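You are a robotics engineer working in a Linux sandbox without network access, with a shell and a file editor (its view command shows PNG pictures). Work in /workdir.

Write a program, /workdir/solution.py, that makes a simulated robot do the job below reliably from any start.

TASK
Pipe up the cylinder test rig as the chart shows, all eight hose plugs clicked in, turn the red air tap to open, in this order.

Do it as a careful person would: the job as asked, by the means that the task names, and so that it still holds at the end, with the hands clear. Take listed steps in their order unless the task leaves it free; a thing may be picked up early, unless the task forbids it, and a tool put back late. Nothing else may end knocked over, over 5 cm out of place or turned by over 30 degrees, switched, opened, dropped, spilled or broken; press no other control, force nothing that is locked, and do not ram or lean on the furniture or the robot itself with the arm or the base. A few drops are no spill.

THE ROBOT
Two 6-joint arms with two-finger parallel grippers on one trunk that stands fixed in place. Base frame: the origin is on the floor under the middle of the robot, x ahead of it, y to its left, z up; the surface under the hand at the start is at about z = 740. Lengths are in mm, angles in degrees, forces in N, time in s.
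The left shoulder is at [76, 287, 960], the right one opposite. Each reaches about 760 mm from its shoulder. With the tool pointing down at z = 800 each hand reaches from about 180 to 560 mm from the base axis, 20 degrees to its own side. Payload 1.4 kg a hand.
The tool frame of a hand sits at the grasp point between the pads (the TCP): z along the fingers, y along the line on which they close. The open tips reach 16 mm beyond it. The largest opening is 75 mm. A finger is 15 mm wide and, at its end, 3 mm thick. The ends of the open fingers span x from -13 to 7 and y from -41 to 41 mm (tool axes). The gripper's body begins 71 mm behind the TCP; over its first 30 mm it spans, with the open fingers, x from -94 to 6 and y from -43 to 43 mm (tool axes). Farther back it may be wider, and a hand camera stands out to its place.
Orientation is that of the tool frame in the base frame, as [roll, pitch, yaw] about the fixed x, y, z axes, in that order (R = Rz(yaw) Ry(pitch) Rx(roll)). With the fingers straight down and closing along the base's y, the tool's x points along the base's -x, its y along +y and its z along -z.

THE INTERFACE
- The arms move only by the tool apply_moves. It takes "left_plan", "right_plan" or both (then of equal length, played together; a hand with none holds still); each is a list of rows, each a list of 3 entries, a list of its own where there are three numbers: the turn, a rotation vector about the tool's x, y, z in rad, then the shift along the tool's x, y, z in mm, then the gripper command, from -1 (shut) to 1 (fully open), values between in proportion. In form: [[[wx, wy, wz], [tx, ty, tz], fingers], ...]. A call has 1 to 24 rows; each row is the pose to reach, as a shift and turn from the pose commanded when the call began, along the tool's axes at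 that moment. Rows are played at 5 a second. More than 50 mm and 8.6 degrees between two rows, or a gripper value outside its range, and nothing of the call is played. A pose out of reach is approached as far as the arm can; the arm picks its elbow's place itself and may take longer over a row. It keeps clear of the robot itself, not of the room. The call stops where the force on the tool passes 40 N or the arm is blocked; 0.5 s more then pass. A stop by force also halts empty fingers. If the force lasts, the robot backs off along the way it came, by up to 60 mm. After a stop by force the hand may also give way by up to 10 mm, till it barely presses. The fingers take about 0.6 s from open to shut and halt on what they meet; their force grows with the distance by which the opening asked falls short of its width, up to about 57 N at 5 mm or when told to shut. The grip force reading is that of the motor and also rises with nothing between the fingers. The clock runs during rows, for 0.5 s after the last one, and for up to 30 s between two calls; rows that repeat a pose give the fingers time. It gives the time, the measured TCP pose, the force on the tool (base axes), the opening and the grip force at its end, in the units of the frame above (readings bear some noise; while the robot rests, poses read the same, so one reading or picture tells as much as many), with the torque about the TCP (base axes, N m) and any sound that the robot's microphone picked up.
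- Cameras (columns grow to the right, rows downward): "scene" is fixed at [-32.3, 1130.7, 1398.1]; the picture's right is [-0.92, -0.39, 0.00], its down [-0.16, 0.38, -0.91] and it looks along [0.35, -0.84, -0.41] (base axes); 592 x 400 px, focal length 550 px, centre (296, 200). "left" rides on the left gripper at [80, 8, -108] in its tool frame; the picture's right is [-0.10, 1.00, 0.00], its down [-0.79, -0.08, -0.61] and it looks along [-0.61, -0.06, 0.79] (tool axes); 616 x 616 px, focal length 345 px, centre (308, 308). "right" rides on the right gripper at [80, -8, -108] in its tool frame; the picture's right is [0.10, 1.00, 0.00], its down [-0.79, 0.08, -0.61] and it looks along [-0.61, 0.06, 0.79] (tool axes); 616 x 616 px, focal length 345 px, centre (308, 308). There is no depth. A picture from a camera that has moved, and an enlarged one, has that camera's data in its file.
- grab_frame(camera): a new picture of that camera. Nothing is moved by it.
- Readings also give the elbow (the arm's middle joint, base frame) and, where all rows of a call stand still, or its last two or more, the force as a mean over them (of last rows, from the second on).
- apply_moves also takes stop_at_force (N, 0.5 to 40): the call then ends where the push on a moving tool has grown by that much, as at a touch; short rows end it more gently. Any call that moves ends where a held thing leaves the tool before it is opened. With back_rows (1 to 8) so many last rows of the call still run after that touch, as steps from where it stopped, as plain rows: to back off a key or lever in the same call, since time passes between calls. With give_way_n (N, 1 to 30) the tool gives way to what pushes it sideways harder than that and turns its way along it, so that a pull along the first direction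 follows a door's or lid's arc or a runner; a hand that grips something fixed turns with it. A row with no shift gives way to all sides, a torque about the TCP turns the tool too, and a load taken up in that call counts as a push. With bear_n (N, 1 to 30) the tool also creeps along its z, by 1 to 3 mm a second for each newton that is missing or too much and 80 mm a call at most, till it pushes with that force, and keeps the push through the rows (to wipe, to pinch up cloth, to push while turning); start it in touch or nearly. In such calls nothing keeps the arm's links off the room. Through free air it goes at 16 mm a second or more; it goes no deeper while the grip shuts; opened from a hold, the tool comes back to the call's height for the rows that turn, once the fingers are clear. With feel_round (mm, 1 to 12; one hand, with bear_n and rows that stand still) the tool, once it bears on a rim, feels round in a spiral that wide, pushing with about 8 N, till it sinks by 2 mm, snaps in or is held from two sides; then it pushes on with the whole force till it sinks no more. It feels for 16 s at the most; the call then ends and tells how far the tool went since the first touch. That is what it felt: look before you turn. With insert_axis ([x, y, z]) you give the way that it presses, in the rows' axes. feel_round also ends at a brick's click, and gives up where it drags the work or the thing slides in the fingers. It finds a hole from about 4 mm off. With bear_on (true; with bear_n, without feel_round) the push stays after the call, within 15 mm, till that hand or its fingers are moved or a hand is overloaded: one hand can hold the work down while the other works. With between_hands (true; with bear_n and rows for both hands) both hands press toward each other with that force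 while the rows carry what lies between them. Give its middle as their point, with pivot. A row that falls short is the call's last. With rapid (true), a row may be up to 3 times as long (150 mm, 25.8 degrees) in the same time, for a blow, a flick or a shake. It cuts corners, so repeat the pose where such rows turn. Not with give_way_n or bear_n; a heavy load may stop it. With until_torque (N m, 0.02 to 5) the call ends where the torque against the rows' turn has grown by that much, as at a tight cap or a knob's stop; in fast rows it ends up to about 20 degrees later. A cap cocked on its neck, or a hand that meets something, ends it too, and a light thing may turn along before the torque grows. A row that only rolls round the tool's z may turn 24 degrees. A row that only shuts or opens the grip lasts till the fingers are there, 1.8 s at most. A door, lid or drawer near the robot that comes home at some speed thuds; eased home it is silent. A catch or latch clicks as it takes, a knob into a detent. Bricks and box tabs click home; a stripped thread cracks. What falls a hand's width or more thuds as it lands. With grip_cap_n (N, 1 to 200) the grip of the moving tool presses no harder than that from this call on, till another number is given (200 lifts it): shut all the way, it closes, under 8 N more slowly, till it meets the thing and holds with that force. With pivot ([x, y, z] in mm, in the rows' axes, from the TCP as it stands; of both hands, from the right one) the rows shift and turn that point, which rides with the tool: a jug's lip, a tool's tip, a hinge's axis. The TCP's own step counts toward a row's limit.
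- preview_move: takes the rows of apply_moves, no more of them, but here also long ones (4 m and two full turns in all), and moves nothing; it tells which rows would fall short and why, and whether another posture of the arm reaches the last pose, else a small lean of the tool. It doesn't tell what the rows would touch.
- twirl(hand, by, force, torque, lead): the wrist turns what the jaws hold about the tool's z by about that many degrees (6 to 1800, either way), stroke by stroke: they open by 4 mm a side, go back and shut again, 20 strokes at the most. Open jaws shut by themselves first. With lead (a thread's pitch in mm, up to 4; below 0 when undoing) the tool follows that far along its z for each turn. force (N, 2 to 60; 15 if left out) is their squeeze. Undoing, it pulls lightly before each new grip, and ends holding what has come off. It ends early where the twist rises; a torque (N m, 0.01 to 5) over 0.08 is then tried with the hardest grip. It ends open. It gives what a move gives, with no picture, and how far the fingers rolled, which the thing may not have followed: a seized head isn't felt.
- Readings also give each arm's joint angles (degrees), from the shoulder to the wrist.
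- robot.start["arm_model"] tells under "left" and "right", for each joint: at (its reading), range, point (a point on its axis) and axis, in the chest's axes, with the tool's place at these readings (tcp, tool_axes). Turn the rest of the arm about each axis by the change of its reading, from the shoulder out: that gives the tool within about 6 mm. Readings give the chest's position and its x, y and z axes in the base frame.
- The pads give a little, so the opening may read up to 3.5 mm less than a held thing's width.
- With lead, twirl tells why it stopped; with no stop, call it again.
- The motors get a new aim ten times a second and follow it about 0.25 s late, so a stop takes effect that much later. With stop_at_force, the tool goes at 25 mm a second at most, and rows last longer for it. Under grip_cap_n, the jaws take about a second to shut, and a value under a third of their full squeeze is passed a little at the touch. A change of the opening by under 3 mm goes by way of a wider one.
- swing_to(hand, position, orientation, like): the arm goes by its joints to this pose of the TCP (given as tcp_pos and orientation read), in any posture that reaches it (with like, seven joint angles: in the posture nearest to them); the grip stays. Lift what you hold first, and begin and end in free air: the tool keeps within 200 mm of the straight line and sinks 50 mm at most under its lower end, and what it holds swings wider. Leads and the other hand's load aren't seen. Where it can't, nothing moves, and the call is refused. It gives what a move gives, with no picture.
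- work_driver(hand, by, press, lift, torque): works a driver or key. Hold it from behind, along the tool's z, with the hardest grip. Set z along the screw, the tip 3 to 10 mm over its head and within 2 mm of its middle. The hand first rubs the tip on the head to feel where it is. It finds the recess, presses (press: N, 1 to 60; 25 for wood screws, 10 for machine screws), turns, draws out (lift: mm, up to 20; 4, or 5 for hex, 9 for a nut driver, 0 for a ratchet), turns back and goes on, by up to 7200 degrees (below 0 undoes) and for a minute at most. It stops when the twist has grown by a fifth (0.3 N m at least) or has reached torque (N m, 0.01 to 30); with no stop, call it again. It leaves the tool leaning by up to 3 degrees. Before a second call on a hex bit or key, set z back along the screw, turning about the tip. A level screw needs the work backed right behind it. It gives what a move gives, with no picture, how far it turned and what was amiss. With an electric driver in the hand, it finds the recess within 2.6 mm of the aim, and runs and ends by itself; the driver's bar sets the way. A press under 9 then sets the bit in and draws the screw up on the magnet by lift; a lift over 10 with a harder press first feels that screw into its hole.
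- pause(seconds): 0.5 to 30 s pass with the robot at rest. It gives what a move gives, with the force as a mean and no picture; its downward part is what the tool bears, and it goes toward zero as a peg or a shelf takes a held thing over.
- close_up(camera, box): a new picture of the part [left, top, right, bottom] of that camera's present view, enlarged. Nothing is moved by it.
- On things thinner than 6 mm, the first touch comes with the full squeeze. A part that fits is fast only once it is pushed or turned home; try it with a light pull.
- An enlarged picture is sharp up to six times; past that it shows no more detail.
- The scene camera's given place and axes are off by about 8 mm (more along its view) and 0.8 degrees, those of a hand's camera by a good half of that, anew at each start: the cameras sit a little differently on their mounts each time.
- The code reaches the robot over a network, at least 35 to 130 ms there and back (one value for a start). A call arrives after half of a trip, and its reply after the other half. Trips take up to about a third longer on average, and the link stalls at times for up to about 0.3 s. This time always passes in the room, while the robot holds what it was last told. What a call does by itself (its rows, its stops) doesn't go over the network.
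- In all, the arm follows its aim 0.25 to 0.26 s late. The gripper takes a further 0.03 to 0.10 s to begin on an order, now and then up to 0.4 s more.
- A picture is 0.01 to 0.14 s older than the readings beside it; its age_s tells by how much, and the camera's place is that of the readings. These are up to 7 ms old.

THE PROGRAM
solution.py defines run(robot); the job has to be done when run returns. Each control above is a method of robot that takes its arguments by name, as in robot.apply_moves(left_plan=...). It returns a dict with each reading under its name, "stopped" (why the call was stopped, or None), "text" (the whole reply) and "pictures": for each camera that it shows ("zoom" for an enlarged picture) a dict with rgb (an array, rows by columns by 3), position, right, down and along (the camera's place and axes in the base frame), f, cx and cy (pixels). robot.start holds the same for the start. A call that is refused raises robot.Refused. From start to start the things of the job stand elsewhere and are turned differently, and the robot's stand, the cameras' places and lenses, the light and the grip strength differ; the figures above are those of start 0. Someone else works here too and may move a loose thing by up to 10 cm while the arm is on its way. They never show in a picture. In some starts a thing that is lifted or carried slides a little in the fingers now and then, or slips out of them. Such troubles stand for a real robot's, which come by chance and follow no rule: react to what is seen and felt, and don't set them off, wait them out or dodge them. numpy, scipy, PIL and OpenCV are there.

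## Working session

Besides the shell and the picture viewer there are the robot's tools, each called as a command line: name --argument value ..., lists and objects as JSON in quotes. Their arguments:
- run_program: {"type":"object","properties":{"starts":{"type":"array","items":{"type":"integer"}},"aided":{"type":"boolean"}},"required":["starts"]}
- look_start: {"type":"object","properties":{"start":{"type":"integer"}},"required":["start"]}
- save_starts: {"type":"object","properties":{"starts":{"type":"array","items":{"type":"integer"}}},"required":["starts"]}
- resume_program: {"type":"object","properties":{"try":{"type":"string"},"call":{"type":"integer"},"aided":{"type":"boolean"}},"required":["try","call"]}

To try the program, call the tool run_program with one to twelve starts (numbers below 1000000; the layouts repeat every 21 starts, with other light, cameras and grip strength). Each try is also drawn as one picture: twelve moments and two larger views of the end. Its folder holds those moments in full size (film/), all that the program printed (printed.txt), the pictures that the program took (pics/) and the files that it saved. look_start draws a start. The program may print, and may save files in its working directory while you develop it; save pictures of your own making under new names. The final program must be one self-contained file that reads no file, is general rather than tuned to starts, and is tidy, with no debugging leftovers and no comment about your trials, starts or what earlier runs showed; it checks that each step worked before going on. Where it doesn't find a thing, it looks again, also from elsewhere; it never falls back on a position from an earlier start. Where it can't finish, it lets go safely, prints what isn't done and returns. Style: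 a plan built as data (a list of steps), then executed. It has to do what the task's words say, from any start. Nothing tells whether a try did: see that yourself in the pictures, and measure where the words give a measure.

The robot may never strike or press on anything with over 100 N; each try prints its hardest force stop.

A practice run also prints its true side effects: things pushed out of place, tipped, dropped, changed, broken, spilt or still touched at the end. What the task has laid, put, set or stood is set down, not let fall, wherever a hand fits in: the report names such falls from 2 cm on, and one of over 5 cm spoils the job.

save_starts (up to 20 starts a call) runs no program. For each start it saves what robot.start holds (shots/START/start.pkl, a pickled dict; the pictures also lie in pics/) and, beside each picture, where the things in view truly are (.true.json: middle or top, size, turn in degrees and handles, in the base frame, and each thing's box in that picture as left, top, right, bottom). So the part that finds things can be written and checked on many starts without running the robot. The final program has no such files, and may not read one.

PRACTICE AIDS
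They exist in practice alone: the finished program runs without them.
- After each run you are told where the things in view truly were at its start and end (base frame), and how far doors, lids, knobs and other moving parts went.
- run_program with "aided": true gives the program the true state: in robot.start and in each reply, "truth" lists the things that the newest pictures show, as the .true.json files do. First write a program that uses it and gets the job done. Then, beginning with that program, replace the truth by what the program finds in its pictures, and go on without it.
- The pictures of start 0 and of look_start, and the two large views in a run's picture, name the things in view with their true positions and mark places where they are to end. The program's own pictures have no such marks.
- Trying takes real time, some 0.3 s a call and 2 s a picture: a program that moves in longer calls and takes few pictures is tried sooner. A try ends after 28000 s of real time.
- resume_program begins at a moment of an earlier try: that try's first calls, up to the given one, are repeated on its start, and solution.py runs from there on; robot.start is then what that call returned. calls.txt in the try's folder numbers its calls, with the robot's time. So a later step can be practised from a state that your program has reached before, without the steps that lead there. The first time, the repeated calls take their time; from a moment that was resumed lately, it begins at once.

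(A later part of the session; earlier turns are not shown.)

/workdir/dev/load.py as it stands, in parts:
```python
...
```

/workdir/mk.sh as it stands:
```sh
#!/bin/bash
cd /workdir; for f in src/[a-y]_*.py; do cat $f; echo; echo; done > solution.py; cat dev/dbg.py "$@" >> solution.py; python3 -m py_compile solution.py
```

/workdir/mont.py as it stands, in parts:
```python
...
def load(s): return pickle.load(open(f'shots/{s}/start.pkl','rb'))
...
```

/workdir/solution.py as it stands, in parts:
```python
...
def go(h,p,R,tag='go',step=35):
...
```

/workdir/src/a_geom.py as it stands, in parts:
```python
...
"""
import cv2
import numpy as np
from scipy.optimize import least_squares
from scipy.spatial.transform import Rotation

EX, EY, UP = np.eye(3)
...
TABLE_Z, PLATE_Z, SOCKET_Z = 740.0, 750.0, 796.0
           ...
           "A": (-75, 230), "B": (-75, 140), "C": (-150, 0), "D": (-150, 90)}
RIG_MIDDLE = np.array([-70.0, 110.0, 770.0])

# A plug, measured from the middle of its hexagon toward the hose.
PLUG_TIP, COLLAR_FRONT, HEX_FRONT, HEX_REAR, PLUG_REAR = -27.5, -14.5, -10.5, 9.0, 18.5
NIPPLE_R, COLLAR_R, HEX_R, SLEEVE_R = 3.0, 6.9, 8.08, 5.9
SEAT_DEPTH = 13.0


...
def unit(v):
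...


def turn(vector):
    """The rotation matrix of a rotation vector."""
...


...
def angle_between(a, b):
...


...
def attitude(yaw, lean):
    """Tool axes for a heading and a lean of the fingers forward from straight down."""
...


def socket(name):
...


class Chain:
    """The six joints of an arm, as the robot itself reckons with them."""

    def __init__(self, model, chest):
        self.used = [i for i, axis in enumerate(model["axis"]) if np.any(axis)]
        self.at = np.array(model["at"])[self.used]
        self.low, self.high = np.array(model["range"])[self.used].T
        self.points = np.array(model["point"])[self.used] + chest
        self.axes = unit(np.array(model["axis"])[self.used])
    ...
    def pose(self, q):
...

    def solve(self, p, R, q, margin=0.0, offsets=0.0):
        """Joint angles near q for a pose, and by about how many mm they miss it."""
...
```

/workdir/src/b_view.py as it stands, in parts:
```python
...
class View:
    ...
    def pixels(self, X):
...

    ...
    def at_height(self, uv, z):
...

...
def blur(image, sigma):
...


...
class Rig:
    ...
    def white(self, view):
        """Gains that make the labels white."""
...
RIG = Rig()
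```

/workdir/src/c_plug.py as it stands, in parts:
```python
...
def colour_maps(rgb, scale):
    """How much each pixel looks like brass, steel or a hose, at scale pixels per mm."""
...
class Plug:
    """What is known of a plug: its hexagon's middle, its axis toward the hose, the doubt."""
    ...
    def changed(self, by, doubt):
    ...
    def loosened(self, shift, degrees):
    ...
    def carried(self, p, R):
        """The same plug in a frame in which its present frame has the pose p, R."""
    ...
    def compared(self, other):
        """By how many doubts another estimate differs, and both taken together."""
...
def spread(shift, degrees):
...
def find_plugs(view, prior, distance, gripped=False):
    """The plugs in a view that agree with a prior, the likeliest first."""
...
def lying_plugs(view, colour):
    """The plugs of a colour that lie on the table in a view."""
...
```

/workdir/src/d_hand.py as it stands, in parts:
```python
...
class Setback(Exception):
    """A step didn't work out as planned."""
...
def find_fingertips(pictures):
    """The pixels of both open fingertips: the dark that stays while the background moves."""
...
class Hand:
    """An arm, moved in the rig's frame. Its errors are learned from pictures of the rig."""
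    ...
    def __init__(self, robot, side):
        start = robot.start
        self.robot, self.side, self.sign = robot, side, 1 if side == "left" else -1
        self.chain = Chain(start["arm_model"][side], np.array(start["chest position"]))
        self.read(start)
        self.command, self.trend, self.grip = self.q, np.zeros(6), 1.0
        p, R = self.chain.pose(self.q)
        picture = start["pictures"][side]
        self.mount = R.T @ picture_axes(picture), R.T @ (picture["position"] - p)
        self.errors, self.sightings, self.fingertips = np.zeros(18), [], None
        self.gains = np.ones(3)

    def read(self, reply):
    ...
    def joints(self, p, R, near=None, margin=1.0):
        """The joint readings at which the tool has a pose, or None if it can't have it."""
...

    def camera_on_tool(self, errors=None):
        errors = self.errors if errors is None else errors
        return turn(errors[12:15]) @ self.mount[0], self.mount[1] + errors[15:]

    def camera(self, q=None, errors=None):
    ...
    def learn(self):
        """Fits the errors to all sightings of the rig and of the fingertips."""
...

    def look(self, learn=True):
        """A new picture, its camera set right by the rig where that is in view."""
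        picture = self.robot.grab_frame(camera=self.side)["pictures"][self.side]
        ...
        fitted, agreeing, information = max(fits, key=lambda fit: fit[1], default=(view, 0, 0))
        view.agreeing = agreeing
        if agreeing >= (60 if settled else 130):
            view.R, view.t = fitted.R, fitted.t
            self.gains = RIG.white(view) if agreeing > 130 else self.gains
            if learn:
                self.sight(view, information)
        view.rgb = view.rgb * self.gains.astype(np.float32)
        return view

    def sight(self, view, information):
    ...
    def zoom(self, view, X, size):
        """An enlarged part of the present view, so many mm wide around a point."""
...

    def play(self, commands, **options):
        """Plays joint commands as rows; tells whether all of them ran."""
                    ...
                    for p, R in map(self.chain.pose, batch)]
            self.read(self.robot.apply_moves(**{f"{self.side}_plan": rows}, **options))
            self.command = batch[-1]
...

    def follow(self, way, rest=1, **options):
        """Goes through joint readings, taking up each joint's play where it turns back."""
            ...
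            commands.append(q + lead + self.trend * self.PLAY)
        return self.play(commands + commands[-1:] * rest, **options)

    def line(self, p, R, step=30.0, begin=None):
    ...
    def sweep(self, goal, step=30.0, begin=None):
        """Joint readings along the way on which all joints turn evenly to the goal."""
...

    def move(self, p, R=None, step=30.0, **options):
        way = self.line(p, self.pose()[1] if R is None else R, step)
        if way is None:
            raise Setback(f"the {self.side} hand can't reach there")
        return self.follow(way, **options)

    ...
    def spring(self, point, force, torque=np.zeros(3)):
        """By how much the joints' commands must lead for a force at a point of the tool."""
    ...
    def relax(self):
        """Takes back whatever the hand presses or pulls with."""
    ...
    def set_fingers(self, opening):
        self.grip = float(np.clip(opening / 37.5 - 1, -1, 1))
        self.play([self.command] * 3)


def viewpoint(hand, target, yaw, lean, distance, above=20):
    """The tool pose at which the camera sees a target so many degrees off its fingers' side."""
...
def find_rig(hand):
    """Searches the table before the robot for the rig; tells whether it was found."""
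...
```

View /workdir/view/a.png

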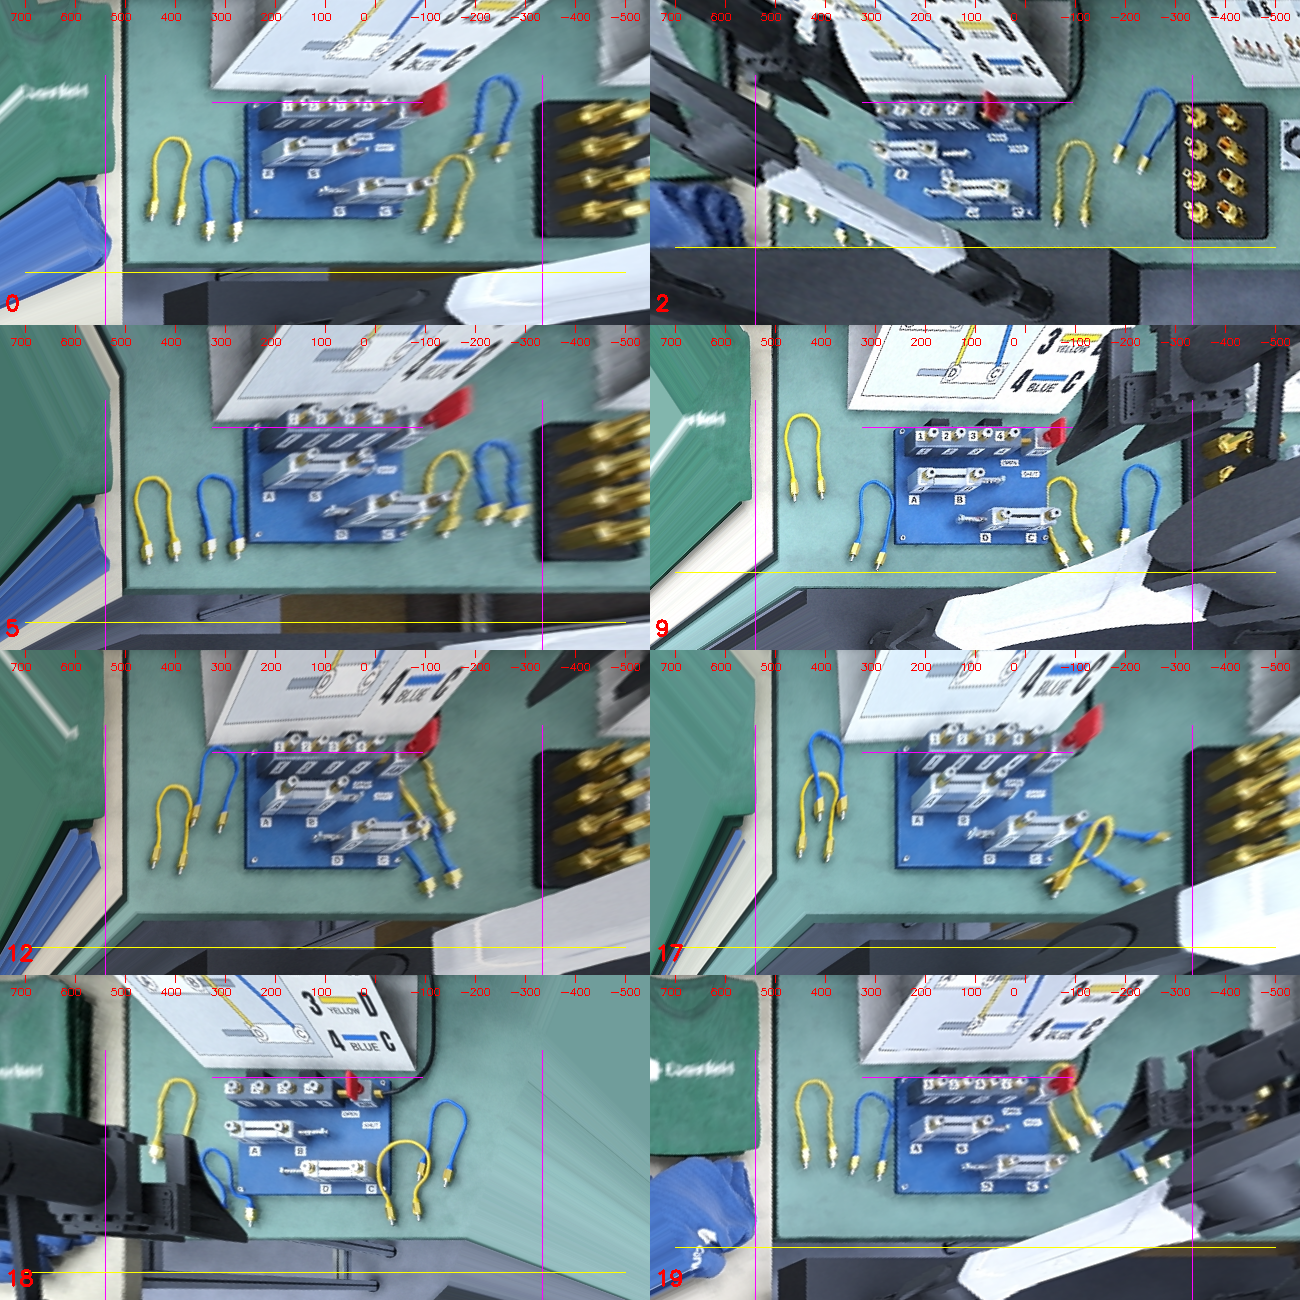

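```bash
cd /workdir && python3 - <<'E'
import pickle,numpy as np
for s in range(0,20,3):
    S=pickle.load(open(f'shots/{s}/start.pkl','rb')); print(s,S['left_tcp_pos'],S['right_tcp_pos'],S['left_orientation'],S['chest position'])
print(S['arm_model']['left']); print(S['arm_model']['right']['range'])
E
cat > src/e_room.py <<'E'
# ---------------------------------------------------------------- keeping clear

def gripper_balls(hand, opening):
    """Balls (x, y, z, radius) in the tool's frame that stand for the gripper and its camera."""
    balls = [(x, side * (opening / 2 + y), z, 1)
             for z, back in ((16, -4), (8, -11), (-2, -21), (-17, -32), (-34, -46), (-55, -98))
             for x in np.linspace(6, back, 2 + (6 - back) // 20)
             for y in (1, 2 + 0.35 * (16 - z)) for side in (-1, 1)]
    balls += [(x, y, -76, 10) for x in np.linspace(-90, -3, 5) for y in np.linspace(-36, 36, 4)]
    balls += [(-44, 0, z, 31) for z in range(-110, -200, -25)] + [(-44, 0, -230, 55)]
    balls += [(x, 0, -124, 6) for x in range(0, 70, 15)] + [(86, 8 * hand.sign, -120, 16)]
    return np.array(balls, float)


def arch(one, other):
    """Balls around a hose whose plugs stand upright with their middles at two places."""
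    a, b, t = one + PLUG_REAR * UP, other + PLUG_REAR * UP, np.linspace(0, 1, 15)[:, None]
    height = 1.86 * np.sqrt(max(HOSE_LENGTH ** 2 - (b - a) @ (b - a), 0))
    line = a + (b - a) * t * t * (3 - 2 * t) + height * t * (1 - t) * UP
    return np.c_[line, 6 + 16 * np.sin(np.pi * t)]


class Room:
    """What a hand keeps clear of: hard things, and the hoses that stand on the rig."""

    # Table, the rig's plate, tap, the tray and its parts, the neighbouring table.
    BOXES = np.r_[RIG.blocks, [[-280, -900, 600, 400, 900, TABLE_Z],
                               [-190, -34, 700, 25, 263, PLATE_Z], [-26, -26, 780, 26, 26, 809],
                               [-225, -490, 700, 45, -305, 755], [-200, -470, 700, 30, -335, 795],
                               [-400, 520, 600, 400, 900, 780]]]

    def __init__(self):
        self.seated, self.hoses = [], {}

    def hard_gap(self, balls):
        plugs = [np.r_[socket(port) - [8, 8, 0], socket(port) + [8, 8, 33]] for port in self.seated]
        boxes, X = np.vstack([self.BOXES] + plugs), balls[:, :3]
        out = np.maximum(boxes[:, :3] - X[:, None], X[:, None] - boxes[:, 3:])
        gaps = (np.linalg.norm(np.maximum(out, 0), axis=2) + np.minimum(out.max(2), 0)).min(1)
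        chart = np.maximum((X - [50, 0, TABLE_Z]) @ [-0.82, 0, 0.57], np.abs(X[:, 1] - 117) - 220)
        return (np.minimum(gaps, chart) - balls[:, 3]).min()

    def soft_gap(self, balls):
        hoses = np.vstack([[0, 0, 0, 0], *self.hoses.values()])
        return (cdist(balls[:, :3], hoses[:, :3]) - balls[:, 3:] - hoses[:, 3]).min()

    def allows(self, hand, p, R, opening, gap=2.0):
        """Whether the gripper fits in at a pose and the arm reaches it."""
        return (self.hard_gap(placed(gripper_balls(hand, opening), p, R)) > gap
                and hand.joints(p, R, hand.home, margin=2) is not None)

    def shortfall(self, hand, way, trailing):
        """By how much a way passes nearer to things than it should."""
        shape, poses = gripper_balls(hand, hand.opening), [hand.pose(q) for q in way]
        if hand.held:
            shape = np.r_[shape, np.c_[hand.held.at(np.array([-20.0, -5, 10])), [7, 8, 8]]]
        gaps = []
        for p, R in poses:
            balls = placed(shape, p, R)
            if trailing:
                hanging = p + np.outer((20, 45, 75), -UP) + 52 * trailing * R[:, 1]
                hanging[:, 2] = np.maximum(hanging[:, 2], TABLE_Z + 40)
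                balls = np.r_[balls, np.c_[hanging, [12] * 3]]
            gaps.append((self.hard_gap(balls), self.soft_gap(balls)))
        gaps, wanted = np.array(gaps), 20
        for end in (0, -1):
            away = np.array([[np.linalg.norm(p - poses[end][0])] for p, _ in poses])
            wanted = np.minimum(wanted, gaps[end] - 2 + 0.25 * away)
        return np.maximum(wanted - gaps, 0).max(0) @ [1, 0.25]


def placed(balls, p, R):
    return np.c_[p + balls[:, :3] @ R.T, balls[:, 3]]


def ways(hand, goal):
    """Ways to the joint readings of a goal: straight, and over higher or nearer corners."""
    def exits(q):
        p, R = hand.pose(q)
        shifts = (60 * UP, 130 * UP, 200 * UP, 60 * UP - 70 * EX, 150 * UP - 70 * EX)
        lines = [[]] + [hand.line(p + shift, R, begin=q) for shift in shifts]
        return [[q] + line for line in lines if line is not None]
    for out, into in itertools.product(exits(hand.q), exits(goal)):
        for corners in ([out[-1], into[-1]], [out[-1], hand.stance(300, 200, 1050, 20), into[-1]]):
            across = [q for a, b in zip(corners, corners[1:]) for q in hand.sweep(b, begin=a)]
            yield out + across + into[-2::-1]


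def travel(hand, p, R, trailing=0):
    """Goes to a pose by a clear way; a hose's other end may hang on the trailing side."""
    goal = hand.joints(p, R, hand.home)
    if goal is None:
        raise Setback(f"the {hand.side} hand can't reach there")
    least, best = 15, None
    for way in sorted(ways(hand, goal), key=len):
        shortfall = ROOM.shortfall(hand, way, trailing)
        if shortfall < least - 0.5:
            least, best = shortfall, way
        if least < 0.5:
            break
    if best is None:
        raise Setback(f"the {hand.side} hand has no clear way")
    hand.follow(best[1:])


ROOM = Room()
E
cat > src/f_grip.py <<'E'
# ---------------------------------------------------------------- handling a plug

AROUND_PLUG, ON_PLUG = 34.0, 13.0


def heading(yaw):
    return np.array([np.cos(np.radians(yaw)), np.sin(np.radians(yaw)), 0])


def frame(axis, facing):
    side = unit(np.cross(axis, facing))
    return np.c_[axis, np.cross(side, axis), side]


def pose_for(held, middle, axis, facing):
    """The tool pose that gives a held plug a place and axis, the fingers facing one way."""
    R = frame(axis, facing) @ frame(held.axis, UP).T
    return middle - R @ held.middle, R


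def over_socket(held, port, yaw, height, shift=0.0):
    """The tool pose with the held plug upright, its tip at a height over a socket."""
    return pose_for(held, socket(port) + (height - PLUG_TIP) * UP + shift, UP, heading(yaw))


def socket_yaw(hand, held, port, yaws):
    """The first heading from which the hand can put a held plug into a socket, if any."""
    return next((yaw for yaw in yaws if all(
        ROOM.allows(hand, *over_socket(held, port, yaw, height), AROUND_PLUG)
        for height in (-SEAT_DEPTH, 30))), None)


def grips(hand, plug, facings, slants):
    """The ways to take a plug: how it would lie in the fingers, and which way they face.

    The slant is the angle from the fingers' direction to the plug's tip.
    """
    for facing, slant in itertools.product(facings, np.radians(slants)):
        for depth in (8, 10, 11.5, 13, 14.5) if abs(unit(facing) @ plug.axis) < 0.8 else ():
            held = Plug(plug.colour, [-2, 0, depth], -np.array([np.sin(slant), 0, np.cos(slant)]),
                        spread([1.5, 0.4, 1.5], 2))
            p, R = pose_for(held, plug.middle, plug.axis, facing)
            if all(ROOM.allows(hand, p - back * R[:, 2], R, AROUND_PLUG) for back in (0, 20, 45)):
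                yield held, facing
                break


def loose_plugs(hand, view, prior, size):
    """The plugs that agree with a prior in an enlarged part of the view, but no seated ones."""
    near = hand.zoom(view, prior.middle, size)
    seats = np.array([socket(port) + (-PLUG_TIP - SEAT_DEPTH) * UP for port in ROOM.seated])
    return [plug for plug in find_plugs(near, prior, near.depth(prior.middle))
            if plug.score > 0.5 and all(np.linalg.norm(np.cross(
                unit(plug.middle - view.t), seat - view.t)) > 10 for seat in seats)]


def take(hand, plug, held, facing):
    """Grips a plug. One that is taken from above gets a last look from close by."""
    hand.set_fingers(AROUND_PLUG)
    p, R = pose_for(held, plug.middle, plug.axis, facing)
    travel(hand, p - 45 * R[:, 2], R)
    if facing @ UP < -0.5:
        prior = Plug(plug.colour, plug.middle, plug.axis, spread([8, 8, 1.5], [10, 10, 3]))
        plugs = loose_plugs(hand, hand.look(), prior, 110)
        if not plugs:
            raise Setback(f"the {plug.colour} plug is no longer where it was seen")
        plug = plugs[0]
        p, R = pose_for(held, plug.middle, plug.axis, facing)
    hand.move(p - 22 * R[:, 2], R, step=15)
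    hand.settle(p - 22 * R[:, 2], R, within=2)
    hand.move(p, R, step=7)
    hand.settle(p, R, within=1.2, tries=2)
    p, R = hand.pose()
    hand.set_fingers(0)
    if abs(hand.opening - ON_PLUG) > 2.5:
        raise Setback(f"the fingers shut to {hand.opening:.0f} mm instead of on a plug")
    found = plug.carried(-R.T @ p, R.T)
    hand.held = Plug(plug.colour, found.middle * [1, 0, 1], unit(found.axis * [1, 0, 1]),
                     held.doubt)


def look_at_held(hand):
    """Measures how the held plug lies in the fingers, where it may have slid or turned."""
    held = hand.held
    view = hand.look()
    p, R = hand.pose()
    near = hand.zoom(view, p + R @ held.middle, 85)
    near.R, near.t = hand.camera_on_tool()
    prior = Plug(held.colour, held.middle * [1, 0, 1], held.axis,
                 spread([6, 0.6, 6], [16, 1.5, 16]))
    plugs = find_plugs(near, prior, near.depth(held.middle), gripped=True)
    if not plugs or plugs[0].score < 0.62:
        raise Setback(f"the {held.colour} plug doesn't sit well in the fingers")
    surprise, both = held.compared(plugs[0].loosened([1, 0.3, 1], 4))
    hand.held = both if surprise < 3 else plugs[0].loosened([1, 0.3, 1], 4)


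def press_in(hand, port):
    """Lowers the held plug and, if it finds the hole, presses it home; tells whether it holds."""
    tip, (p, R), above = hand.held.at(PLUG_TIP), hand.pose(), hand.q
    start, lead = p + R @ tip, hand.command - hand.q - hand.trend * hand.PLAY

    def depth():
        now, axes = hand.pose()
        return SOCKET_Z - (now + axes @ tip)[2]

    def push(to, force):
        q = hand.joints(p + (SOCKET_Z - to - start[2]) * UP, R, margin=0)
        if q is None:
            raise Setback(f"socket {port} is out of reach")
        play = np.clip(3 * (q - above), -hand.PLAY, hand.PLAY)
        return q + lead + play + hand.spring(tip, -force * UP)

    hand.play([push(-1, 0), push(1, 0), push(3, 0), push(4, 2), push(4, 4), push(4, 4)])
    entered = depth() > 2.5
    for force in np.arange(7, 27, 2.4) if entered else ():
        command = push(min(depth() + 1, SEAT_DEPTH + 1), force)
        hand.play([(hand.command + command) / 2, command])
        if "snap" in str(hand.reply.get("heard")):
            break
    if depth() > SEAT_DEPTH - 4:
        hand.play([(hand.command + push(SEAT_DEPTH, 0)) / 2] + [push(SEAT_DEPTH, 0)] * 2)
        hand.play([push(SEAT_DEPTH - 3, -3), push(SEAT_DEPTH - 6, -3), push(SEAT_DEPTH - 6, -3)])
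        hand.play([push(SEAT_DEPTH - 6, -6)] * 2)
        holds = depth() > SEAT_DEPTH - 5
    else:
        holds = False
    rest = push(SEAT_DEPTH, 0) if holds else push(-6, 0)
    hand.play([(hand.command + rest) / 2, rest, rest])
    hand.trend = np.zeros(6)
    return holds


def plug_in(hand, port, yaws):
    """Clicks the held plug, which is above a socket, into it and lets it go."""
    for ahead, aside in ((0, 0), (2.5, 0), (-2.5, 0), (0, 2.5), (0, -2.5), (5, 0), (-5, 0)):
        look_at_held(hand)
        yaw = socket_yaw(hand, hand.held, port, yaws)
        if yaw is None:
            raise Setback(f"the {hand.held.colour} plug has turned in the fingers")
        shift = ahead * heading(yaw) + aside * heading(yaw + 90)
        hand.move(*over_socket(hand.held, port, yaw, 12, shift), step=12)
        hand.move(*over_socket(hand.held, port, yaw, 4, shift), step=5)
        hand.settle(*over_socket(hand.held, port, yaw, 4, shift))
        if press_in(hand, port):
            ROOM.seated.append(port)
            return release(hand, -heading(yaw) + 0.5 * UP)
        hand.move(*over_socket(hand.held, port, yaw, 25), step=10)
    raise Setback(f"the {hand.held.colour} plug doesn't click into {port}")


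def release(hand, away):
    """Opens the fingers and draws them off the plug."""
    hand.held = None
    hand.set_fingers(AROUND_PLUG)
    p, R = hand.pose()
    for distance in (30, 70):
        way = hand.line(p + distance * unit(away), R, step=15)
        if way:
            hand.follow(way, rest=0)
E
cat > src/g_job.py <<'E'
# ---------------------------------------------------------------- finding the hoses

def table_marks(view):
    """Where on the table hoses and plugs show in a view."""
    maps = colour_maps(view.rgb, 1.0)
    rows, columns = np.nonzero(np.maximum(maps["blue"], maps["warm"])[::3, ::3] > 0.6)
    return view.at_height(3.0 * np.c_[columns, rows], TABLE_Z + 4)


def survey(hand, colour, attempt):
    """The plugs of a hose on the hand's side of the table, and what else lies there."""
    plugs, marks = [], []
    middle = hand.sign * (RIG_MIDDLE[1] - hand.errors[10]) + 270 + (0, -70, 50)[attempt % 3]
    for lean in (-5, 22):
        travel(hand, *hand.pose(hand.stance(300, middle, 1000, lean)))
        hand.set_fingers(75)
        view = hand.look()
        plugs += lying_plugs(view, colour)
        marks.append(table_marks(view))
    kept = []
    for plug in sorted(plugs, key=lambda plug: -plug.score):
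        x, y, _ = plug.middle - RIG_MIDDLE
        if (plug.score > 0.52 and abs(x + 20) < 200 and 0 < hand.sign * y < 430
                and all(np.linalg.norm(plug.middle - other.middle) > 13 for other in kept)):
            kept.append(plug)
    return kept[:2], np.vstack(marks)


def pin_down(hand, prior, yaw, size):
    """Looks for a loose plug on the rig from several sides till two looks agree on one."""
    seen = []
    hand.set_fingers(AROUND_PLUG)
    for turned, lean in ((-25, 30), (20, 35), (0, 10), (-55, 35), (50, 35), (-10, 50)):
        target = seen[0].middle if seen else prior.middle
        p, R = viewpoint(hand, target, yaw + turned, lean, 150 + size / 2, above=14)
        if not ROOM.allows(hand, p, R, AROUND_PLUG, gap=20):
            continue
        travel(hand, p, R)
        view = hand.look()
        for earlier in seen:
            again = loose_plugs(hand, view, earlier.loosened(1.5, 3), 100)
            if again:
                return again[0]
        seen = sorted(seen + loose_plugs(hand, view, prior, size), key=lambda p: -p.score)[:3]
    raise Setback(f"no loose {prior.colour} plug is to be seen")


# ---------------------------------------------------------------- moving a hose on the table

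HANDY_SLANTS = (63, 67, 71)
ANY_SLANTS = (75, 85, 95, 105, 115, 125, 135, 60, -90, -105, -75, -120, -60, -45, 45)


def lay_down(hand, marks):
    """Lays the held plug on a free spot where it can be gripped for plugging in."""
    held, (p, _) = hand.held, hand.pose()
    marks = marks[np.linalg.norm(marks - p, axis=1) > 35]
    spots = [Plug(held.colour, [x, RIG_MIDDLE[1] + hand.sign * y, TABLE_Z + HEX_R], heading(yaw),
                  spread(3, 5))
             for x in range(-240, -120, 20) for y in range(130, 350, 20) for yaw in (0, -15, 15)]

    def cost(spot):
        room = cdist(spot.at(np.array([-15.0, 10])), marks).min(initial=40)
        return np.linalg.norm(spot.middle - p) + 60 * abs(spot.axis[1]) - 12 * room

    for spot in sorted(spots, key=cost):
        down, R = pose_for(held, spot.middle, spot.axis, -UP)
        if (ROOM.allows(hand, down, R, AROUND_PLUG, gap=-3)
                and ROOM.allows(hand, down + 30 * UP, R, AROUND_PLUG)
                and all(any(grips(hand, spot.changed(np.r_[x, 0, 0, 0, 0, 0], spot.doubt),
                                  [-UP], HANDY_SLANTS[:1])) for x in (-12, 12))):
            travel(hand, down + 30 * UP, R)
            hand.move(down + 8 * UP, R, step=10)
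            hand.move(down, R, step=4)
            release(hand, -R[:, 2])
            return spot
    raise Setback("there is no free spot for the hose")


def shift_hose(hand, plugs, marks):
    """Draws a hose to a free spot by one of its plugs; gives that plug before and after."""
    for plug in plugs:
        for grip in grips(hand, plug, [-UP], ANY_SLANTS):
            take(hand, plug, *grip)
            hand.move(hand.pose()[0] + 30 * UP, step=15)
            return plug, lay_down(hand, marks)
    raise Setback(f"the {plugs[0].colour} hose lies out of reach")


# ---------------------------------------------------------------- the steps

def park(hand, attempt=0):
    if hand.sightings:
        travel(hand, *hand.pose(hand.stance(280, 380, 1020, 0)))
    else:
        hand.follow(hand.sweep(hand.stance(280, 380, 1020, 0)))


def get_bearings(hand, attempt):
    """Finds the rig and learns the arm's errors from pictures of it."""
    hand.sightings = []
    hand.follow(hand.sweep(hand.stance(300, (100, 0, 200)[attempt % 3], 1030, 15)))
    if not find_rig(hand):
        raise Setback("the rig isn't in view")
    views = []
    for yaw, lean, distance in ((20, 10, 330), (0, 45, 260), (60, 45, 260), (55, 15, 300),
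                                (20, -5, 340), (25, 50, 280)):
        p, R = viewpoint(hand, RIG_MIDDLE, -hand.sign * yaw, lean, distance)
        while min(ROOM.soft_gap(placed(gripper_balls(hand, 75), p, R)), 30) < 30:
            p = p + 10 * UP
        if ROOM.allows(hand, p, R, 75, gap=30):
            travel(hand, p, R)
            views.append(hand.look())
    if len(hand.sightings) < 4:
        raise Setback("the rig is seen too poorly")
    tips = find_fingertips([view.picture["rgb"] for view in views])
    hand.fingertips = views[-1].picture, hand.opening / 2 + 1.75, tips
    hand.learn()


def first_plug(hand, attempt, hose):
    """Takes a hose from the table and plugs one end into the cylinder."""
    if hose.cylinder in ROOM.seated:
        return

    def handy_grip(plug):
        return next((grip for grip in grips(hand, plug, [-UP], HANDY_SLANTS)
                     if socket_yaw(hand, grip[0], hose.cylinder, hose.first_yaws) is not None), None)

    plugs, hand.marks = survey(hand, hose.colour, attempt)
    if not plugs:
        raise Setback(f"no {hose.colour} hose is to be seen on the {hand.side}")
    centre = np.mean([plug.middle for plug in plugs], 0)
    plugs.sort(key=lambda plug: -hose.trailing * np.cross(plug.axis, centre - plug.middle)[2])
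    plug = plugs[0]
    if not handy_grip(plug):
        moved, plug = shift_hose(hand, plugs, hand.marks)
        if moved is not plugs[0]:
            raise Setback(f"the {hose.colour} hose had to be moved first")
    grip = handy_grip(plug)
    if not grip:
        raise Setback(f"the {hose.colour} plug can't be gripped for plugging in")
    take(hand, plug, *grip)
    yaw = socket_yaw(hand, grip[0], hose.cylinder, hose.first_yaws)
    hand.move(hand.pose()[0] + 60 * UP, step=20)
    travel(hand, *over_socket(hand.held, hose.cylinder, yaw, 85, -40 * heading(yaw)), hose.trailing)
    hand.move(*over_socket(hand.held, hose.cylinder, yaw, 85))
    hand.move(*over_socket(hand.held, hose.cylinder, yaw, 25), step=15)
    beside = socket(hose.cylinder) + 50 * heading(yaw + 90 * hose.trailing) - 19 * UP
    try:
        plug_in(hand, hose.cylinder, (yaw,) + hose.first_yaws)
    finally:
        if hose.cylinder in ROOM.seated:
            ROOM.hoses[hose] = arch(seat(hose.cylinder), beside)
            hand.beside = beside


def second_plug(hand, attempt, hose):
    """Takes the free end of a hose that stands on the rig and plugs it into the valve block."""
    if hose.valve in ROOM.seated:
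        return
    prior = Plug(hose.colour, hand.beside, UP, spread([15, 15, 5], [14, 14, 2]))
    plug = pin_down(hand, prior, hose.grip_yaws[0], 130)
    ROOM.hoses[hose] = arch(seat(hose.cylinder), plug.middle)
    grip = next(grips(hand, plug, [heading(yaw) for yaw in hose.grip_yaws], (56, 50, 62, 44)), None)
    if not grip:
        raise Setback(f"the free {hose.colour} plug can't be gripped")
    take(hand, plug, *grip)
    facing = grip[1]
    yaw = socket_yaw(hand, hand.held, hose.valve, hose.second_yaws)
    if yaw is None:
        raise Setback(f"socket {hose.valve} is out of reach")
    hand.move(hand.pose()[0] + 50 * UP, step=15)
    corners = [(*plug.middle[:2], 860), *hose.detour, socket(hose.valve) + 64 * UP - 30 * heading(yaw)]
    for part, corner in zip(np.linspace(0, 1, len(corners)), corners):
        hand.move(*pose_for(hand.held, np.array(corner), UP,
                            (1 - part) * facing + part * heading(yaw)), step=20)
    hand.move(*over_socket(hand.held, hose.valve, yaw, 25), step=15)
    try:
        plug_in(hand, hose.valve, (yaw,) + hose.second_yaws)
    finally:
        if hose.valve in ROOM.seated:
            ROOM.hoses[hose] = arch(seat(hose.cylinder), seat(hose.valve))


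def tap_angle(hand, yaw):
    """How far the red handle is turned, in degrees, from the box that best fits a picture."""
    travel(hand, *viewpoint(hand, TAP_HANDLE, yaw, 30, 230, above=14))
    view = hand.zoom(hand.look(), TAP_HANDLE, 90)
    r, g, b = np.moveaxis(blur(view.rgb, 1.5), 2, 0)
    red = (r > 1.7 * g + 10) & (r > 1.5 * b + 10)
    corners = np.array(list(itertools.product((-26, 20), (-4, 4), (-10, 10))), float)

    def overlap(angle):
        uv = view.pixels(TAP_HANDLE + corners @ turn(UP * np.radians(angle)).T)
        box = cv2.fillConvexPoly(np.zeros(red.shape, np.uint8), cv2.convexHull(uv.astype(int)), 1)
        return (red & (box > 0)).sum() / (red | (box > 0)).sum()

    angle = max(range(-110, 21), key=overlap)
    if overlap(angle) < 0.5:
        raise Setback("the tap's handle isn't in view")
    return angle


def open_tap(hand, attempt):
    """Turns the tap: first held by the handle's ends, then by its sides."""
    def at_tap(yaw, back=0):
        R = attitude(yaw, 50)
        return TAP_HANDLE + 2 * UP - R @ [-2, 0, 8 + back], R

    for stroke in range(4):
        hand.set_fingers(66)
        angle = tap_angle(hand, (75, 55, 90)[attempt % 3])
        if angle < TAP_OPEN + 4:
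            return
        first, last = (90 + angle, 25) if angle > -45 else (90, 78)
        travel(hand, *at_tap(first, 55))
        hand.move(*at_tap(first, 25), step=15)
        hand.settle(*at_tap(first, 25), within=2)
        hand.move(*at_tap(first), step=8)
        hand.set_fingers(0)
        way = [hand.q]
        for yaw in np.linspace(first, last, 3 + int(abs(first - last) / 4))[1:]:
            way += hand.line(*at_tap(yaw), begin=way[-1]) or []
        hand.follow(way[1:], rest=2)
        hand.relax()
        hand.set_fingers(66)
        hand.move(*at_tap(last, 55), step=15)
    raise Setback("the tap doesn't stay open")
E
cat > src/h_plan.py <<'E'
# ---------------------------------------------------------------- the plan

class Hose(NamedTuple):
    """A line of the chart, and how the hand goes about it (yaws are in order of choice)."""
    colour: str
    cylinder: str
    valve: str
    trailing: int           # the free end hangs to the hand's left (1) or right (-1)
    first_yaws: tuple
    grip_yaws: tuple
    second_yaws: tuple
    detour: tuple = ()      # corners that take the free end round an earlier hose


LEFT_BLUE = Hose("blue", "A", "2", -1, (-65, -55, -75, -45), (-5, -20, 10, -35, 25, -50),
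                 (5, -5, 15, -15))
LEFT_YELLOW = Hose("yellow", "B", "1", 1, (30, 25, 20, 15), (0, -15, 15, -30, 30),
                   (-65, -55, -75, -45), ((-125, 225, 890), (-80, 285, 900)))
RIGHT_YELLOW = Hose("yellow", "D", "3", -1, (55, 45, 65, 35), (55, 40, 70, 25, 85, 10),
                    (60, 50, 70, 40))
RIGHT_BLUE = Hose("blue", "C", "4", -1, (60, 50, 70, 40), (60, 45, 75, 30, 90),
                  (70, 60, 80, 50))

PLAN = [
    ("make room", "right", park),
    ("find the rig", "left", get_bearings),
    ("blue hose into A", "left", first_plug, LEFT_BLUE),
    ("blue hose into 2", "left", second_plug, LEFT_BLUE),
    ("yellow hose into B", "left", first_plug, LEFT_YELLOW),
    ("yellow hose into 1", "left", second_plug, LEFT_YELLOW),
    ("make room", "left", park),
    ("find the rig", "right", get_bearings),
    ("yellow hose into D", "right", first_plug, RIGHT_YELLOW),
    ("yellow hose into 3", "right", second_plug, RIGHT_YELLOW),
    ("blue hose into C", "right", first_plug, RIGHT_BLUE),
    ("blue hose into 4", "right", second_plug, RIGHT_BLUE),
    ("open the air tap", "right", open_tap),
    ("take the hand clear", "right", park),
]
ATTEMPTS = 4


def let_go(hand):
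    """Puts down what the hand still holds and frees the fingers."""
    try:
        hand.relax()
        release(hand, -hand.pose()[1][:, 2])
    except Setback:
        pass


def carry_out(hand, name, action, details):
    for attempt in range(ATTEMPTS):
        try:
            action(hand, attempt, *details)
            return True
        except Setback as setback:
            print(f"{name}: {setback}")
            let_go(hand)
    return False


def run(robot):
    hands = {side: Hand(robot, side) for side in ("left", "right")}
    for number, (name, side, action, *details) in enumerate(PLAN):
        if not carry_out(hands[side], name, action, details):
            print("Not done:", "; ".join(step[0] for step in PLAN[number:]))
            return
    print("The rig is piped up and the tap is open.")
E
python3 - <<'E'
import re
def sub(f,a,b):
    s=open(f).read(); assert a in s,(f,a); open(f,'w').write(s.replace(a,b))
sub('/workdir/src/a_geom.py','import cv2\nimport numpy as np\nfrom scipy.optimize import least_squares\n','import itertools\nfrom typing import NamedTuple\n\nimport cv2\nimport numpy as np\nfrom scipy.optimize import least_squares\nfrom scipy.spatial.distance import cdist\n')
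sub('/workdir/src/a_geom.py','SEAT_DEPTH = 13.0\n','SEAT_DEPTH, HOSE_LENGTH = 13.0, 265.0\n')
sub('/workdir/src/a_geom.py','RIG_MIDDLE = np.array([-70.0, 110.0, 770.0])\n','RIG_MIDDLE = np.array([-70.0, 110.0, 770.0])\nTAP_HANDLE, TAP_OPEN = np.array([0.0, 0.0, 799.0]), -90\n')
sub('/workdir/src/a_geom.py','class Chain:','def seat(name):\n    """Where the middle of a plug is once it has clicked into a socket."""\n    return socket(name) - (PLUG_TIP + SEAT_DEPTH) * UP\n\n\nclass Chain:')
sub('/workdir/src/f_grip.py','    seats = np.array([socket(port) + (-PLUG_TIP - SEAT_DEPTH) * UP for port in ROOM.seated])\n','')
sub('/workdir/src/f_grip.py','seat - view.t)) > 10 for seat in seats)]','seat(port) - view.t)) > 10 for port in ROOM.seated)]')
d='/workdir/src/d_hand.py'
sub(d,'        self.gains = np.ones(3)\n','        self.gains, self.held = np.ones(3), None\n        self.home = np.array([20.0 * self.sign, 20, 85, 50, 90, 0])\n')
sub(d,'    def camera_on_tool(','''    def stance(self, ahead, aside, height, lean):
        """The joint readings for a place before the robot, so far to the hand's own side."""
        place = np.array([ahead, self.sign * aside, height], float)
        return self.chain.solve(place, attitude(0, lean), self.home, margin=2)[0]

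    def camera_on_tool(''')
sub(d,'''    def look(self, learn=True):
        """A new picture, its camera set right by the rig where that is in view."""''','''    def look(self):
        """A new picture. Where it shows the rig, the hand learns from it."""''')
sub(d,'''        view.agreeing = agreeing
        if agreeing >= (60 if settled else 130):
            view.R, view.t = fitted.R, fitted.t
            self.gains = RIG.white(view) if agreeing > 130 else self.gains
            if learn:
                self.sight(view, information)
''','''        view.agreeing = agreeing
        if agreeing >= (60 if settled else 130):
            self.gains = RIG.white(fitted) if agreeing > 130 else self.gains
            self.sight(fitted, information)
            view.R, view.t = self.camera()
''')
sub(d,'''    def follow(self, way, rest=1, **options):''','''    def follow(self, way, rest=1):''')
sub(d,'''        return self.play(commands + commands[-1:] * rest, **options)
''','''        if not self.play(commands + commands[-1:] * rest):
            raise Setback(self.reply["stopped"] or f"the {self.side} hand fell short")
''')
sub(d,'''    def play(self, commands, **options):''','''    def play(self, commands):''')
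sub(d,''': rows}, **options))''',''': rows}))''')
sub(d,'''step=30.0, **options):
        way = self.line''','''step=30.0):
        way = self.line''')
sub(d,'''        return self.follow(way, **options)''','''        self.follow(way)''')
sub(d,'''        self.grip = float(np.clip(opening / 37.5 - 1, -1, 1))
        self.play([self.command] * 3)''','''        grip = float(np.clip(opening / 37.5 - 1, -1, 1))
        if grip != self.grip:
            self.grip = grip
            self.play([self.command] * 3)''')
E
cp dev/dbg.py dev/dbg_old.py
cat > dev/dbg.py <<'E'
# ---- dev helpers
import pickle, time, traceback, functools
np.set_printoptions(precision=1,suppress=True,linewidth=250)
LOGF=open('log.txt','w'); REC=[]; HANDS={}; SNAP={}
def log(*a): print(*a,file=LOGF,flush=True)
_print=print
def print(*a,**k):
    _print(*a,**k)
    if 'file' not in k: log('PRINT',*a)
class Spy:
    def __init__(s,r):
        s.r=r; s.start=r.start; s.Refused=r.Refused; s.n=0; s.truth=r.start.get('truth',[]); s.t=0
        tap=[t for t in s.truth if 'tap' in t['name']]; s.off=np.array(tap[0]['pivot'][:2]+[0.]) if tap else None
    def __getattr__(s,name):
        f=getattr(s.r,name)
        def call(**kw):
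            rep=f(**kw); s.n+=1; s.t=rep.get('time_s',s.t)
            if 'truth' in rep: s.truth=rep['truth']
            extra={k:v for k,v in rep.items() if not k.startswith(('left_','right_','chest','left joints','right joints','taken','stops so far','stopped')) and 'times; it has' not in k and k not in('text','pictures','truth','time_s')}
            if extra or rep.get('stopped'): log('   #',s.n,name,'STOP:' if rep.get('stopped') else '',rep.get('stopped') or '',extra)
            if 'out of reach' in rep.get('text',''): log('   #',s.n,'TEXT',rep['text'][:400])
            return rep
        return call
def yl(R):
    z=R[:,2]; y=R[:,1]; yaw=np.degrees(np.arctan2(-y[0],y[1])); f=np.array([np.cos(np.radians(yaw)),np.sin(np.radians(yaw)),0])
    return np.array([yaw,np.degrees(np.arctan2(z@f,-z[2])),np.degrees(np.arcsin(y[2]))])
def at(h): p,R=h.pose(); return f'#{h.robot.n} t{h.robot.t:.0f} {p}{yl(R).round()} F{h.force.round()} op{h.opening}'
def true_plug(robot,colour,near):
    ts=[t for t in robot.truth if 'plug' in t['name'] and colour in t['name']]
    if not ts or robot.off is None: return None
    t=min(ts,key=lambda t:np.linalg.norm(np.array(t['centre'])-robot.off-near)); t['c']=np.array(t['centre'])-robot.off; return t
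def vs(robot,pl):
    t=true_plug(robot,pl.colour,pl.middle)
    s=f'{pl.at(-4.5)} az{np.degrees(np.arctan2(pl.axis[1],pl.axis[0])):.0f} t{angle_between(pl.axis,UP):.0f} s{pl.score:.2f}'
    return s+(f" d{pl.at(-4.5)-t['c']} Ty{t['yaw']:.0f}t{t['tilt']}" if t else '')
def hs(pl): return f'{pl.middle} a{np.degrees(np.arctan2(-pl.axis[0],-pl.axis[2])):.1f} b{np.degrees(np.arcsin(pl.axis[1])):.1f}'
def scene(robot,box=(120,100,470,400)): return robot.close_up(camera='scene',box=list(box))
def wrap(name,after=None,before=None,cls=None):
    f=getattr(cls,name) if cls else globals()[name]
    @functools.wraps(f)
    def g(*a,**k):
        pre=before(*a,**k) if before else None
        r=f(*a,**k)
        if after: after(r,pre,*a,**k)
        return r
    if cls: setattr(cls,name,g)
    else: globals()[name]=g
wrap('travel',lambda r,pre,h,p,R,*a:log('  travel',at(h),'cpu%.1f'%(time.process_time()-pre)),lambda *a:time.process_time())
wrap('loose_plugs',lambda r,pre,h,v,pr,sz:log('   loose',f'#{h.robot.n}','agree',v.agreeing,[vs(h.robot,p) for p in r]))
wrap('survey',lambda r,pre,h,*a:log(' survey',[vs(h.robot,p) for p in r[0]]))
wrap('take',lambda r,pre,h,*a:log(' took',at(h),hs(h.held)))
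wrap('lay_down',lambda r,pre,h,*a:log(' laid',r.middle,r.axis))
wrap('release',lambda r,pre,h,*a:log(' released',at(h)))
wrap('tap_angle',lambda r,pre,h,*a:log(' tap',r,[t.get('now') for t in h.robot.truth if 'tap' in t['name']]))
wrap('socket_yaw',lambda r,pre,*a:None)
LAST={}
def _fp(r,pre,view,prior,dist,gripped=False):
    if gripped:
        LAST['held']=r; REC.append(dict(n=list(HANDS.values())[0].robot.n,picture={k:v for k,v in view.picture.items()},rgb=view.rgb.clip(0,255).astype(np.uint8),R=view.R,t=view.t,prior=(prior.colour,prior.middle,prior.axis)))
        REC[-1]['picture'].pop('rgb'); log('   heldfit',[hs(p)+f' s{p.score:.2f} {np.round(p.parts,2).tolist()}' for p in r])
wrap('find_plugs',_fp)
def _lh(r,pre,h):
    p,R=h.pose(); log('  held',at(h),hs(h.held),'|',vs(h.robot,h.held.carried(p,R)))
    t=true_plug(h.robot,h.held.colour,p)
    if t: REC[-1]['true']=(R.T@(t['c']-p),t['tilt'],R.T@UP)
wrap('look_at_held',_lh)
PR={}
def _pb(h,port): PR['on']=port; PR['l']=[]; PR['tip']=h.held.at(PLUG_TIP); p,R=h.pose(); PR['l'].append(f'{p+R@PR["tip"]-socket(port)}')
def _pa(r,pre,h,port): PR['on']=None; log('  press',port,r,*PR['l'])
wrap('press_in',_pa,_pb)
def _pl(r,pre,h,c):
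    if PR.get('on'): p,R=h.pose(); w=p+R@PR['tip']-socket(PR['on']); PR['l'].append(f'({w[0]:.0f},{w[1]:.0f},{w[2]:.1f}|{h.force[2]:.0f})')
wrap('play',_pl,cls=Hand)
_settle=Hand.settle
def settle(h,p,R,within=.8,tries=4):
    e=[]
    for _ in range(tries):
        e.append(h.pose()[0]-p); n=h.robot.n; _settle(h,p,R,within,1)
        if h.robot.n==n: break
    else: e.append(h.pose()[0]-p)
    if len(e)>3: log('    settle',*e)
Hand.settle=settle
_init=Hand.__init__
def init(h,robot,side): _init(h,robot,side); HANDS[side]=h
Hand.__init__=init
def snapshot(robot):
    st={s:{k:v for k,v in h.__dict__.items() if k not in('robot','reply','chain','held','fingertips')} for s,h in HANDS.items()}
    for s,h in HANDS.items():
        if h.fingertips: st[s]['fingertips']=({k:(v if k!='rgb' else v[:1,:1]) for k,v in h.fingertips[0].items()},)+h.fingertips[1:]
    import copy
    SNAP[robot.n]=copy.deepcopy((st,list(ROOM.seated),{tuple(k):v for k,v in ROOM.hoses.items()},robot.off,{k:robot.start[k] for k in('arm_model','chest position')}))
_co=carry_out
def carry_out(h,name,action,details):
    log('STEP',name,h.side,f'#{h.robot.n} t{h.robot.t:.0f}'); snapshot(h.robot); r=_co(h,name,action,details)
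    if SCENES and action in(first_plug,second_plug,open_tap): scene(h.robot)
    return r
SCENES=True
_run=run
def dump(): pickle.dump(REC,open('rec.pkl','wb')); pickle.dump(SNAP,open('snap.pkl','wb'))
def run(robot):
    robot=Spy(robot)
    try: _run(robot)
    except Exception: log(traceback.format_exc()); raise
    finally: dump(); log('END',robot.n,robot.t)
def revive(robot,run,n):
    st,seated,hoses,off,start=pickle.load(open(f'/workdir/runs/{run}/snap.pkl','rb'))[n]
    robot=Spy(robot); robot.off=off; robot.n=n; rep=robot.pause(seconds=.5); S=pickle.load(open('/workdir/shots/0/start.pkl','rb')); robot.start={**S,**start}
    for s in st: h=Hand(robot,s); h.__dict__.update(st[s]); h.read(rep)
    ROOM.seated=seated
    for k,v in hoses.items(): ROOM.hoses[[h for h in globals().values() if isinstance(h,Hose) and h.cylinder==k[1]][0]]=v
    return robot
def resume(robot,run,n,first,last=99):
    robot=revive(robot,run,n)
    try:
        for name,side,action,*details in PLAN[first:last]:
            if not carry_out(HANDS[side],name,action,details): break
    except Exception: log(traceback.format_exc()); raise
    finally: dump(); log('END',robot.n,robot.t)
E
echo "" > dev/none.py; ./mk.sh dev/none.py
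cat > dev/t4.py <<'E'
exec(open('/workdir/dev/load.py').read())
class Fake: start=pickle.load(open('/workdir/shots/0/start.pkl','rb'))
def hand(side,x,y):
    h=Hand(Fake,side); h.errors[9:11]=-x,-y; return h
def held(a,d=11.5): a=np.radians(a); return Plug('blue',[-2,0,d],-np.array([np.sin(a),0,np.cos(a)]),spread(1,1))
if __name__=='__main__' and len(sys.argv)>1:
  for side,hose in (('left',LEFT_BLUE),('left',LEFT_YELLOW),('right',RIGHT_YELLOW),('right',RIGHT_BLUE)):
    for port,yaws,als in ((hose.cylinder,hose.first_yaws,(63,71)),(hose.valve,hose.second_yaws,(56,44))):
        print(port,[ [[socket_yaw(hand(side,x,y),held(a),port,yaws) for y in (-5,-105,-205)] for x in (469,519,569)] for a in als])
  for x in (469,569):
    for y in (-5,-205):
        h=hand('right',x,y); print(x,y,[(yaw,h.joints(TAP_HANDLE-attitude(yaw,50)@[0,0,8],attitude(yaw,50),h.home) is not None) for yaw in (100,90,60,25)])
E
python3 dev/t4.py 1
```

```text
0 [249.2, 108.8, 1030.8] [259.3, -87.9, 1029.3] [-179.5, -0.1, 179.8] [0.0, -0.0, 960.1]
3 [253.6, 103.8, 1029.9] [250.1, -111.2, 1030.3] [179.8, 0.3, 179.8] [0.1, -0.1, 959.9]
6 [248.5, 111.4, 1030.4] [251.2, -110.8, 1030.7] [-179.7, -0.2, 179.9] [-0.1, 0.0, 960.0]
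9 [291.7, 156.3, 1030.2] [249.8, -112.3, 1030.3] [-179.9, -0.6, 179.6] [-0.0, -0.2, 959.7]
12 [315.5, 237.2, 1030.3] [396.5, -302.8, 884.5] [180.0, 0.1, 179.9] [0.1, -0.1, 960.0]
15 [248.7, 110.8, 1030.0] [397.8, -303.1, 884.6] [-179.5, -0.2, 179.8] [0.0, 0.1, 959.9]
18 [254.1, 97.0, 1030.4] [251.4, -104.1, 1030.4] [-179.4, -0.1, 179.8] [-0.1, -0.1, 960.0]
{'at': [40.21, 9.75, 0.0, 82.47, 87.48, 89.5, 40.02], 'range': [[-148.0, 173.0], [-88.0, 118.0], [0.0, 0.0], [2.0, 175.0], [-88.0, 88.0], [2.0, 178.0], [-118.0, 118.0]], 'point': [[60.0, 300.0, -40.9], [75.3, 287.1, 0.0], [75.3, 287.1, 0.0], [109.4, 258.2, 260.2], [298.1, 98.6, 310.6], [328.6, 72.9, 236.9], [298.4, 98.1, 201.3]], 'axis': [[0.0, 0.0, -1.0], [0.6456, 0.7637, 0.0], [0.0, 0.0, 0.0], [0.6456, 0.7637, 0.0], [0.6456, 0.7637, 0.0], [0.7637, -0.6456, 0.0052], [0.0017, 0.0101, 0.9999]], 'slides': [False, False, False, False, False, False, False], 'tcp': [254.2, 96.9, 70.4], 'tool_axes': [[-1.0, 0.0034, 0.0016], [0.0034, 0.9999, -0.0101], [-0.0017, -0.0101, -0.9999]]}
[[-148.0, 173.0], [-88.0, 118.0], [0.0, 0.0], [2.0, 175.0], [-88.0, 88.0], [2.0, 178.0], [-118.0, 118.0]]
A [[[-65, -65, -65], [-65, -65, -65], [-65, -65, -65]], [[-65, -65, -65], [-65, -65, -65], [-65, -65, -65]]]
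2 [[[5, 5, 5], [5, 5, 5], [5, 5, 5]], [[5, 5, 5], [5, 5, 5], [5, 5, 5]]]
B [[[30, 30, 30], [30, 30, 30], [30, 30, 30]], [[30, 30, 30], [30, 30, 30], [30, 30, 30]]]
1 [[[-65, -65, -65], [-65, -65, -65], [-65, -65, -65]], [[-65, -65, -65], [-65, -65, -65], [-65, -65, -65]]]
D [[[55, 55, 55], [55, 55, 55], [55, 55, 55]], [[55, 55, 65], [55, 55, 55], [55, 55, 55]]]
3 [[[60, 60, 60], [60, 60, 60], [60, 60, 60]], [[60, 60, 60], [60, 60, 60], [60, 60, 60]]]
C [[[60, 60, 60], [60, 60, 60], [60, 60, 60]], [[60, 60, 60], [60, 60, 60], [60, 60, 60]]]
4 [[[70, 70, 70], [70, 70, 70], [70, 70, 70]], [[70, 70, 70], [70, 70, 70], [70, 70, 70]]]
469 -5 [(100, True), (90, True), (60, True), (25, True)]
469 -205 [(100, True), (90, True), (60, True), (25, True)]
569 -5 [(100, False), (90, True), (60, True), (25, True)]
569 -205 [(100, False), (90, True), (60, True), (25, True)]
```

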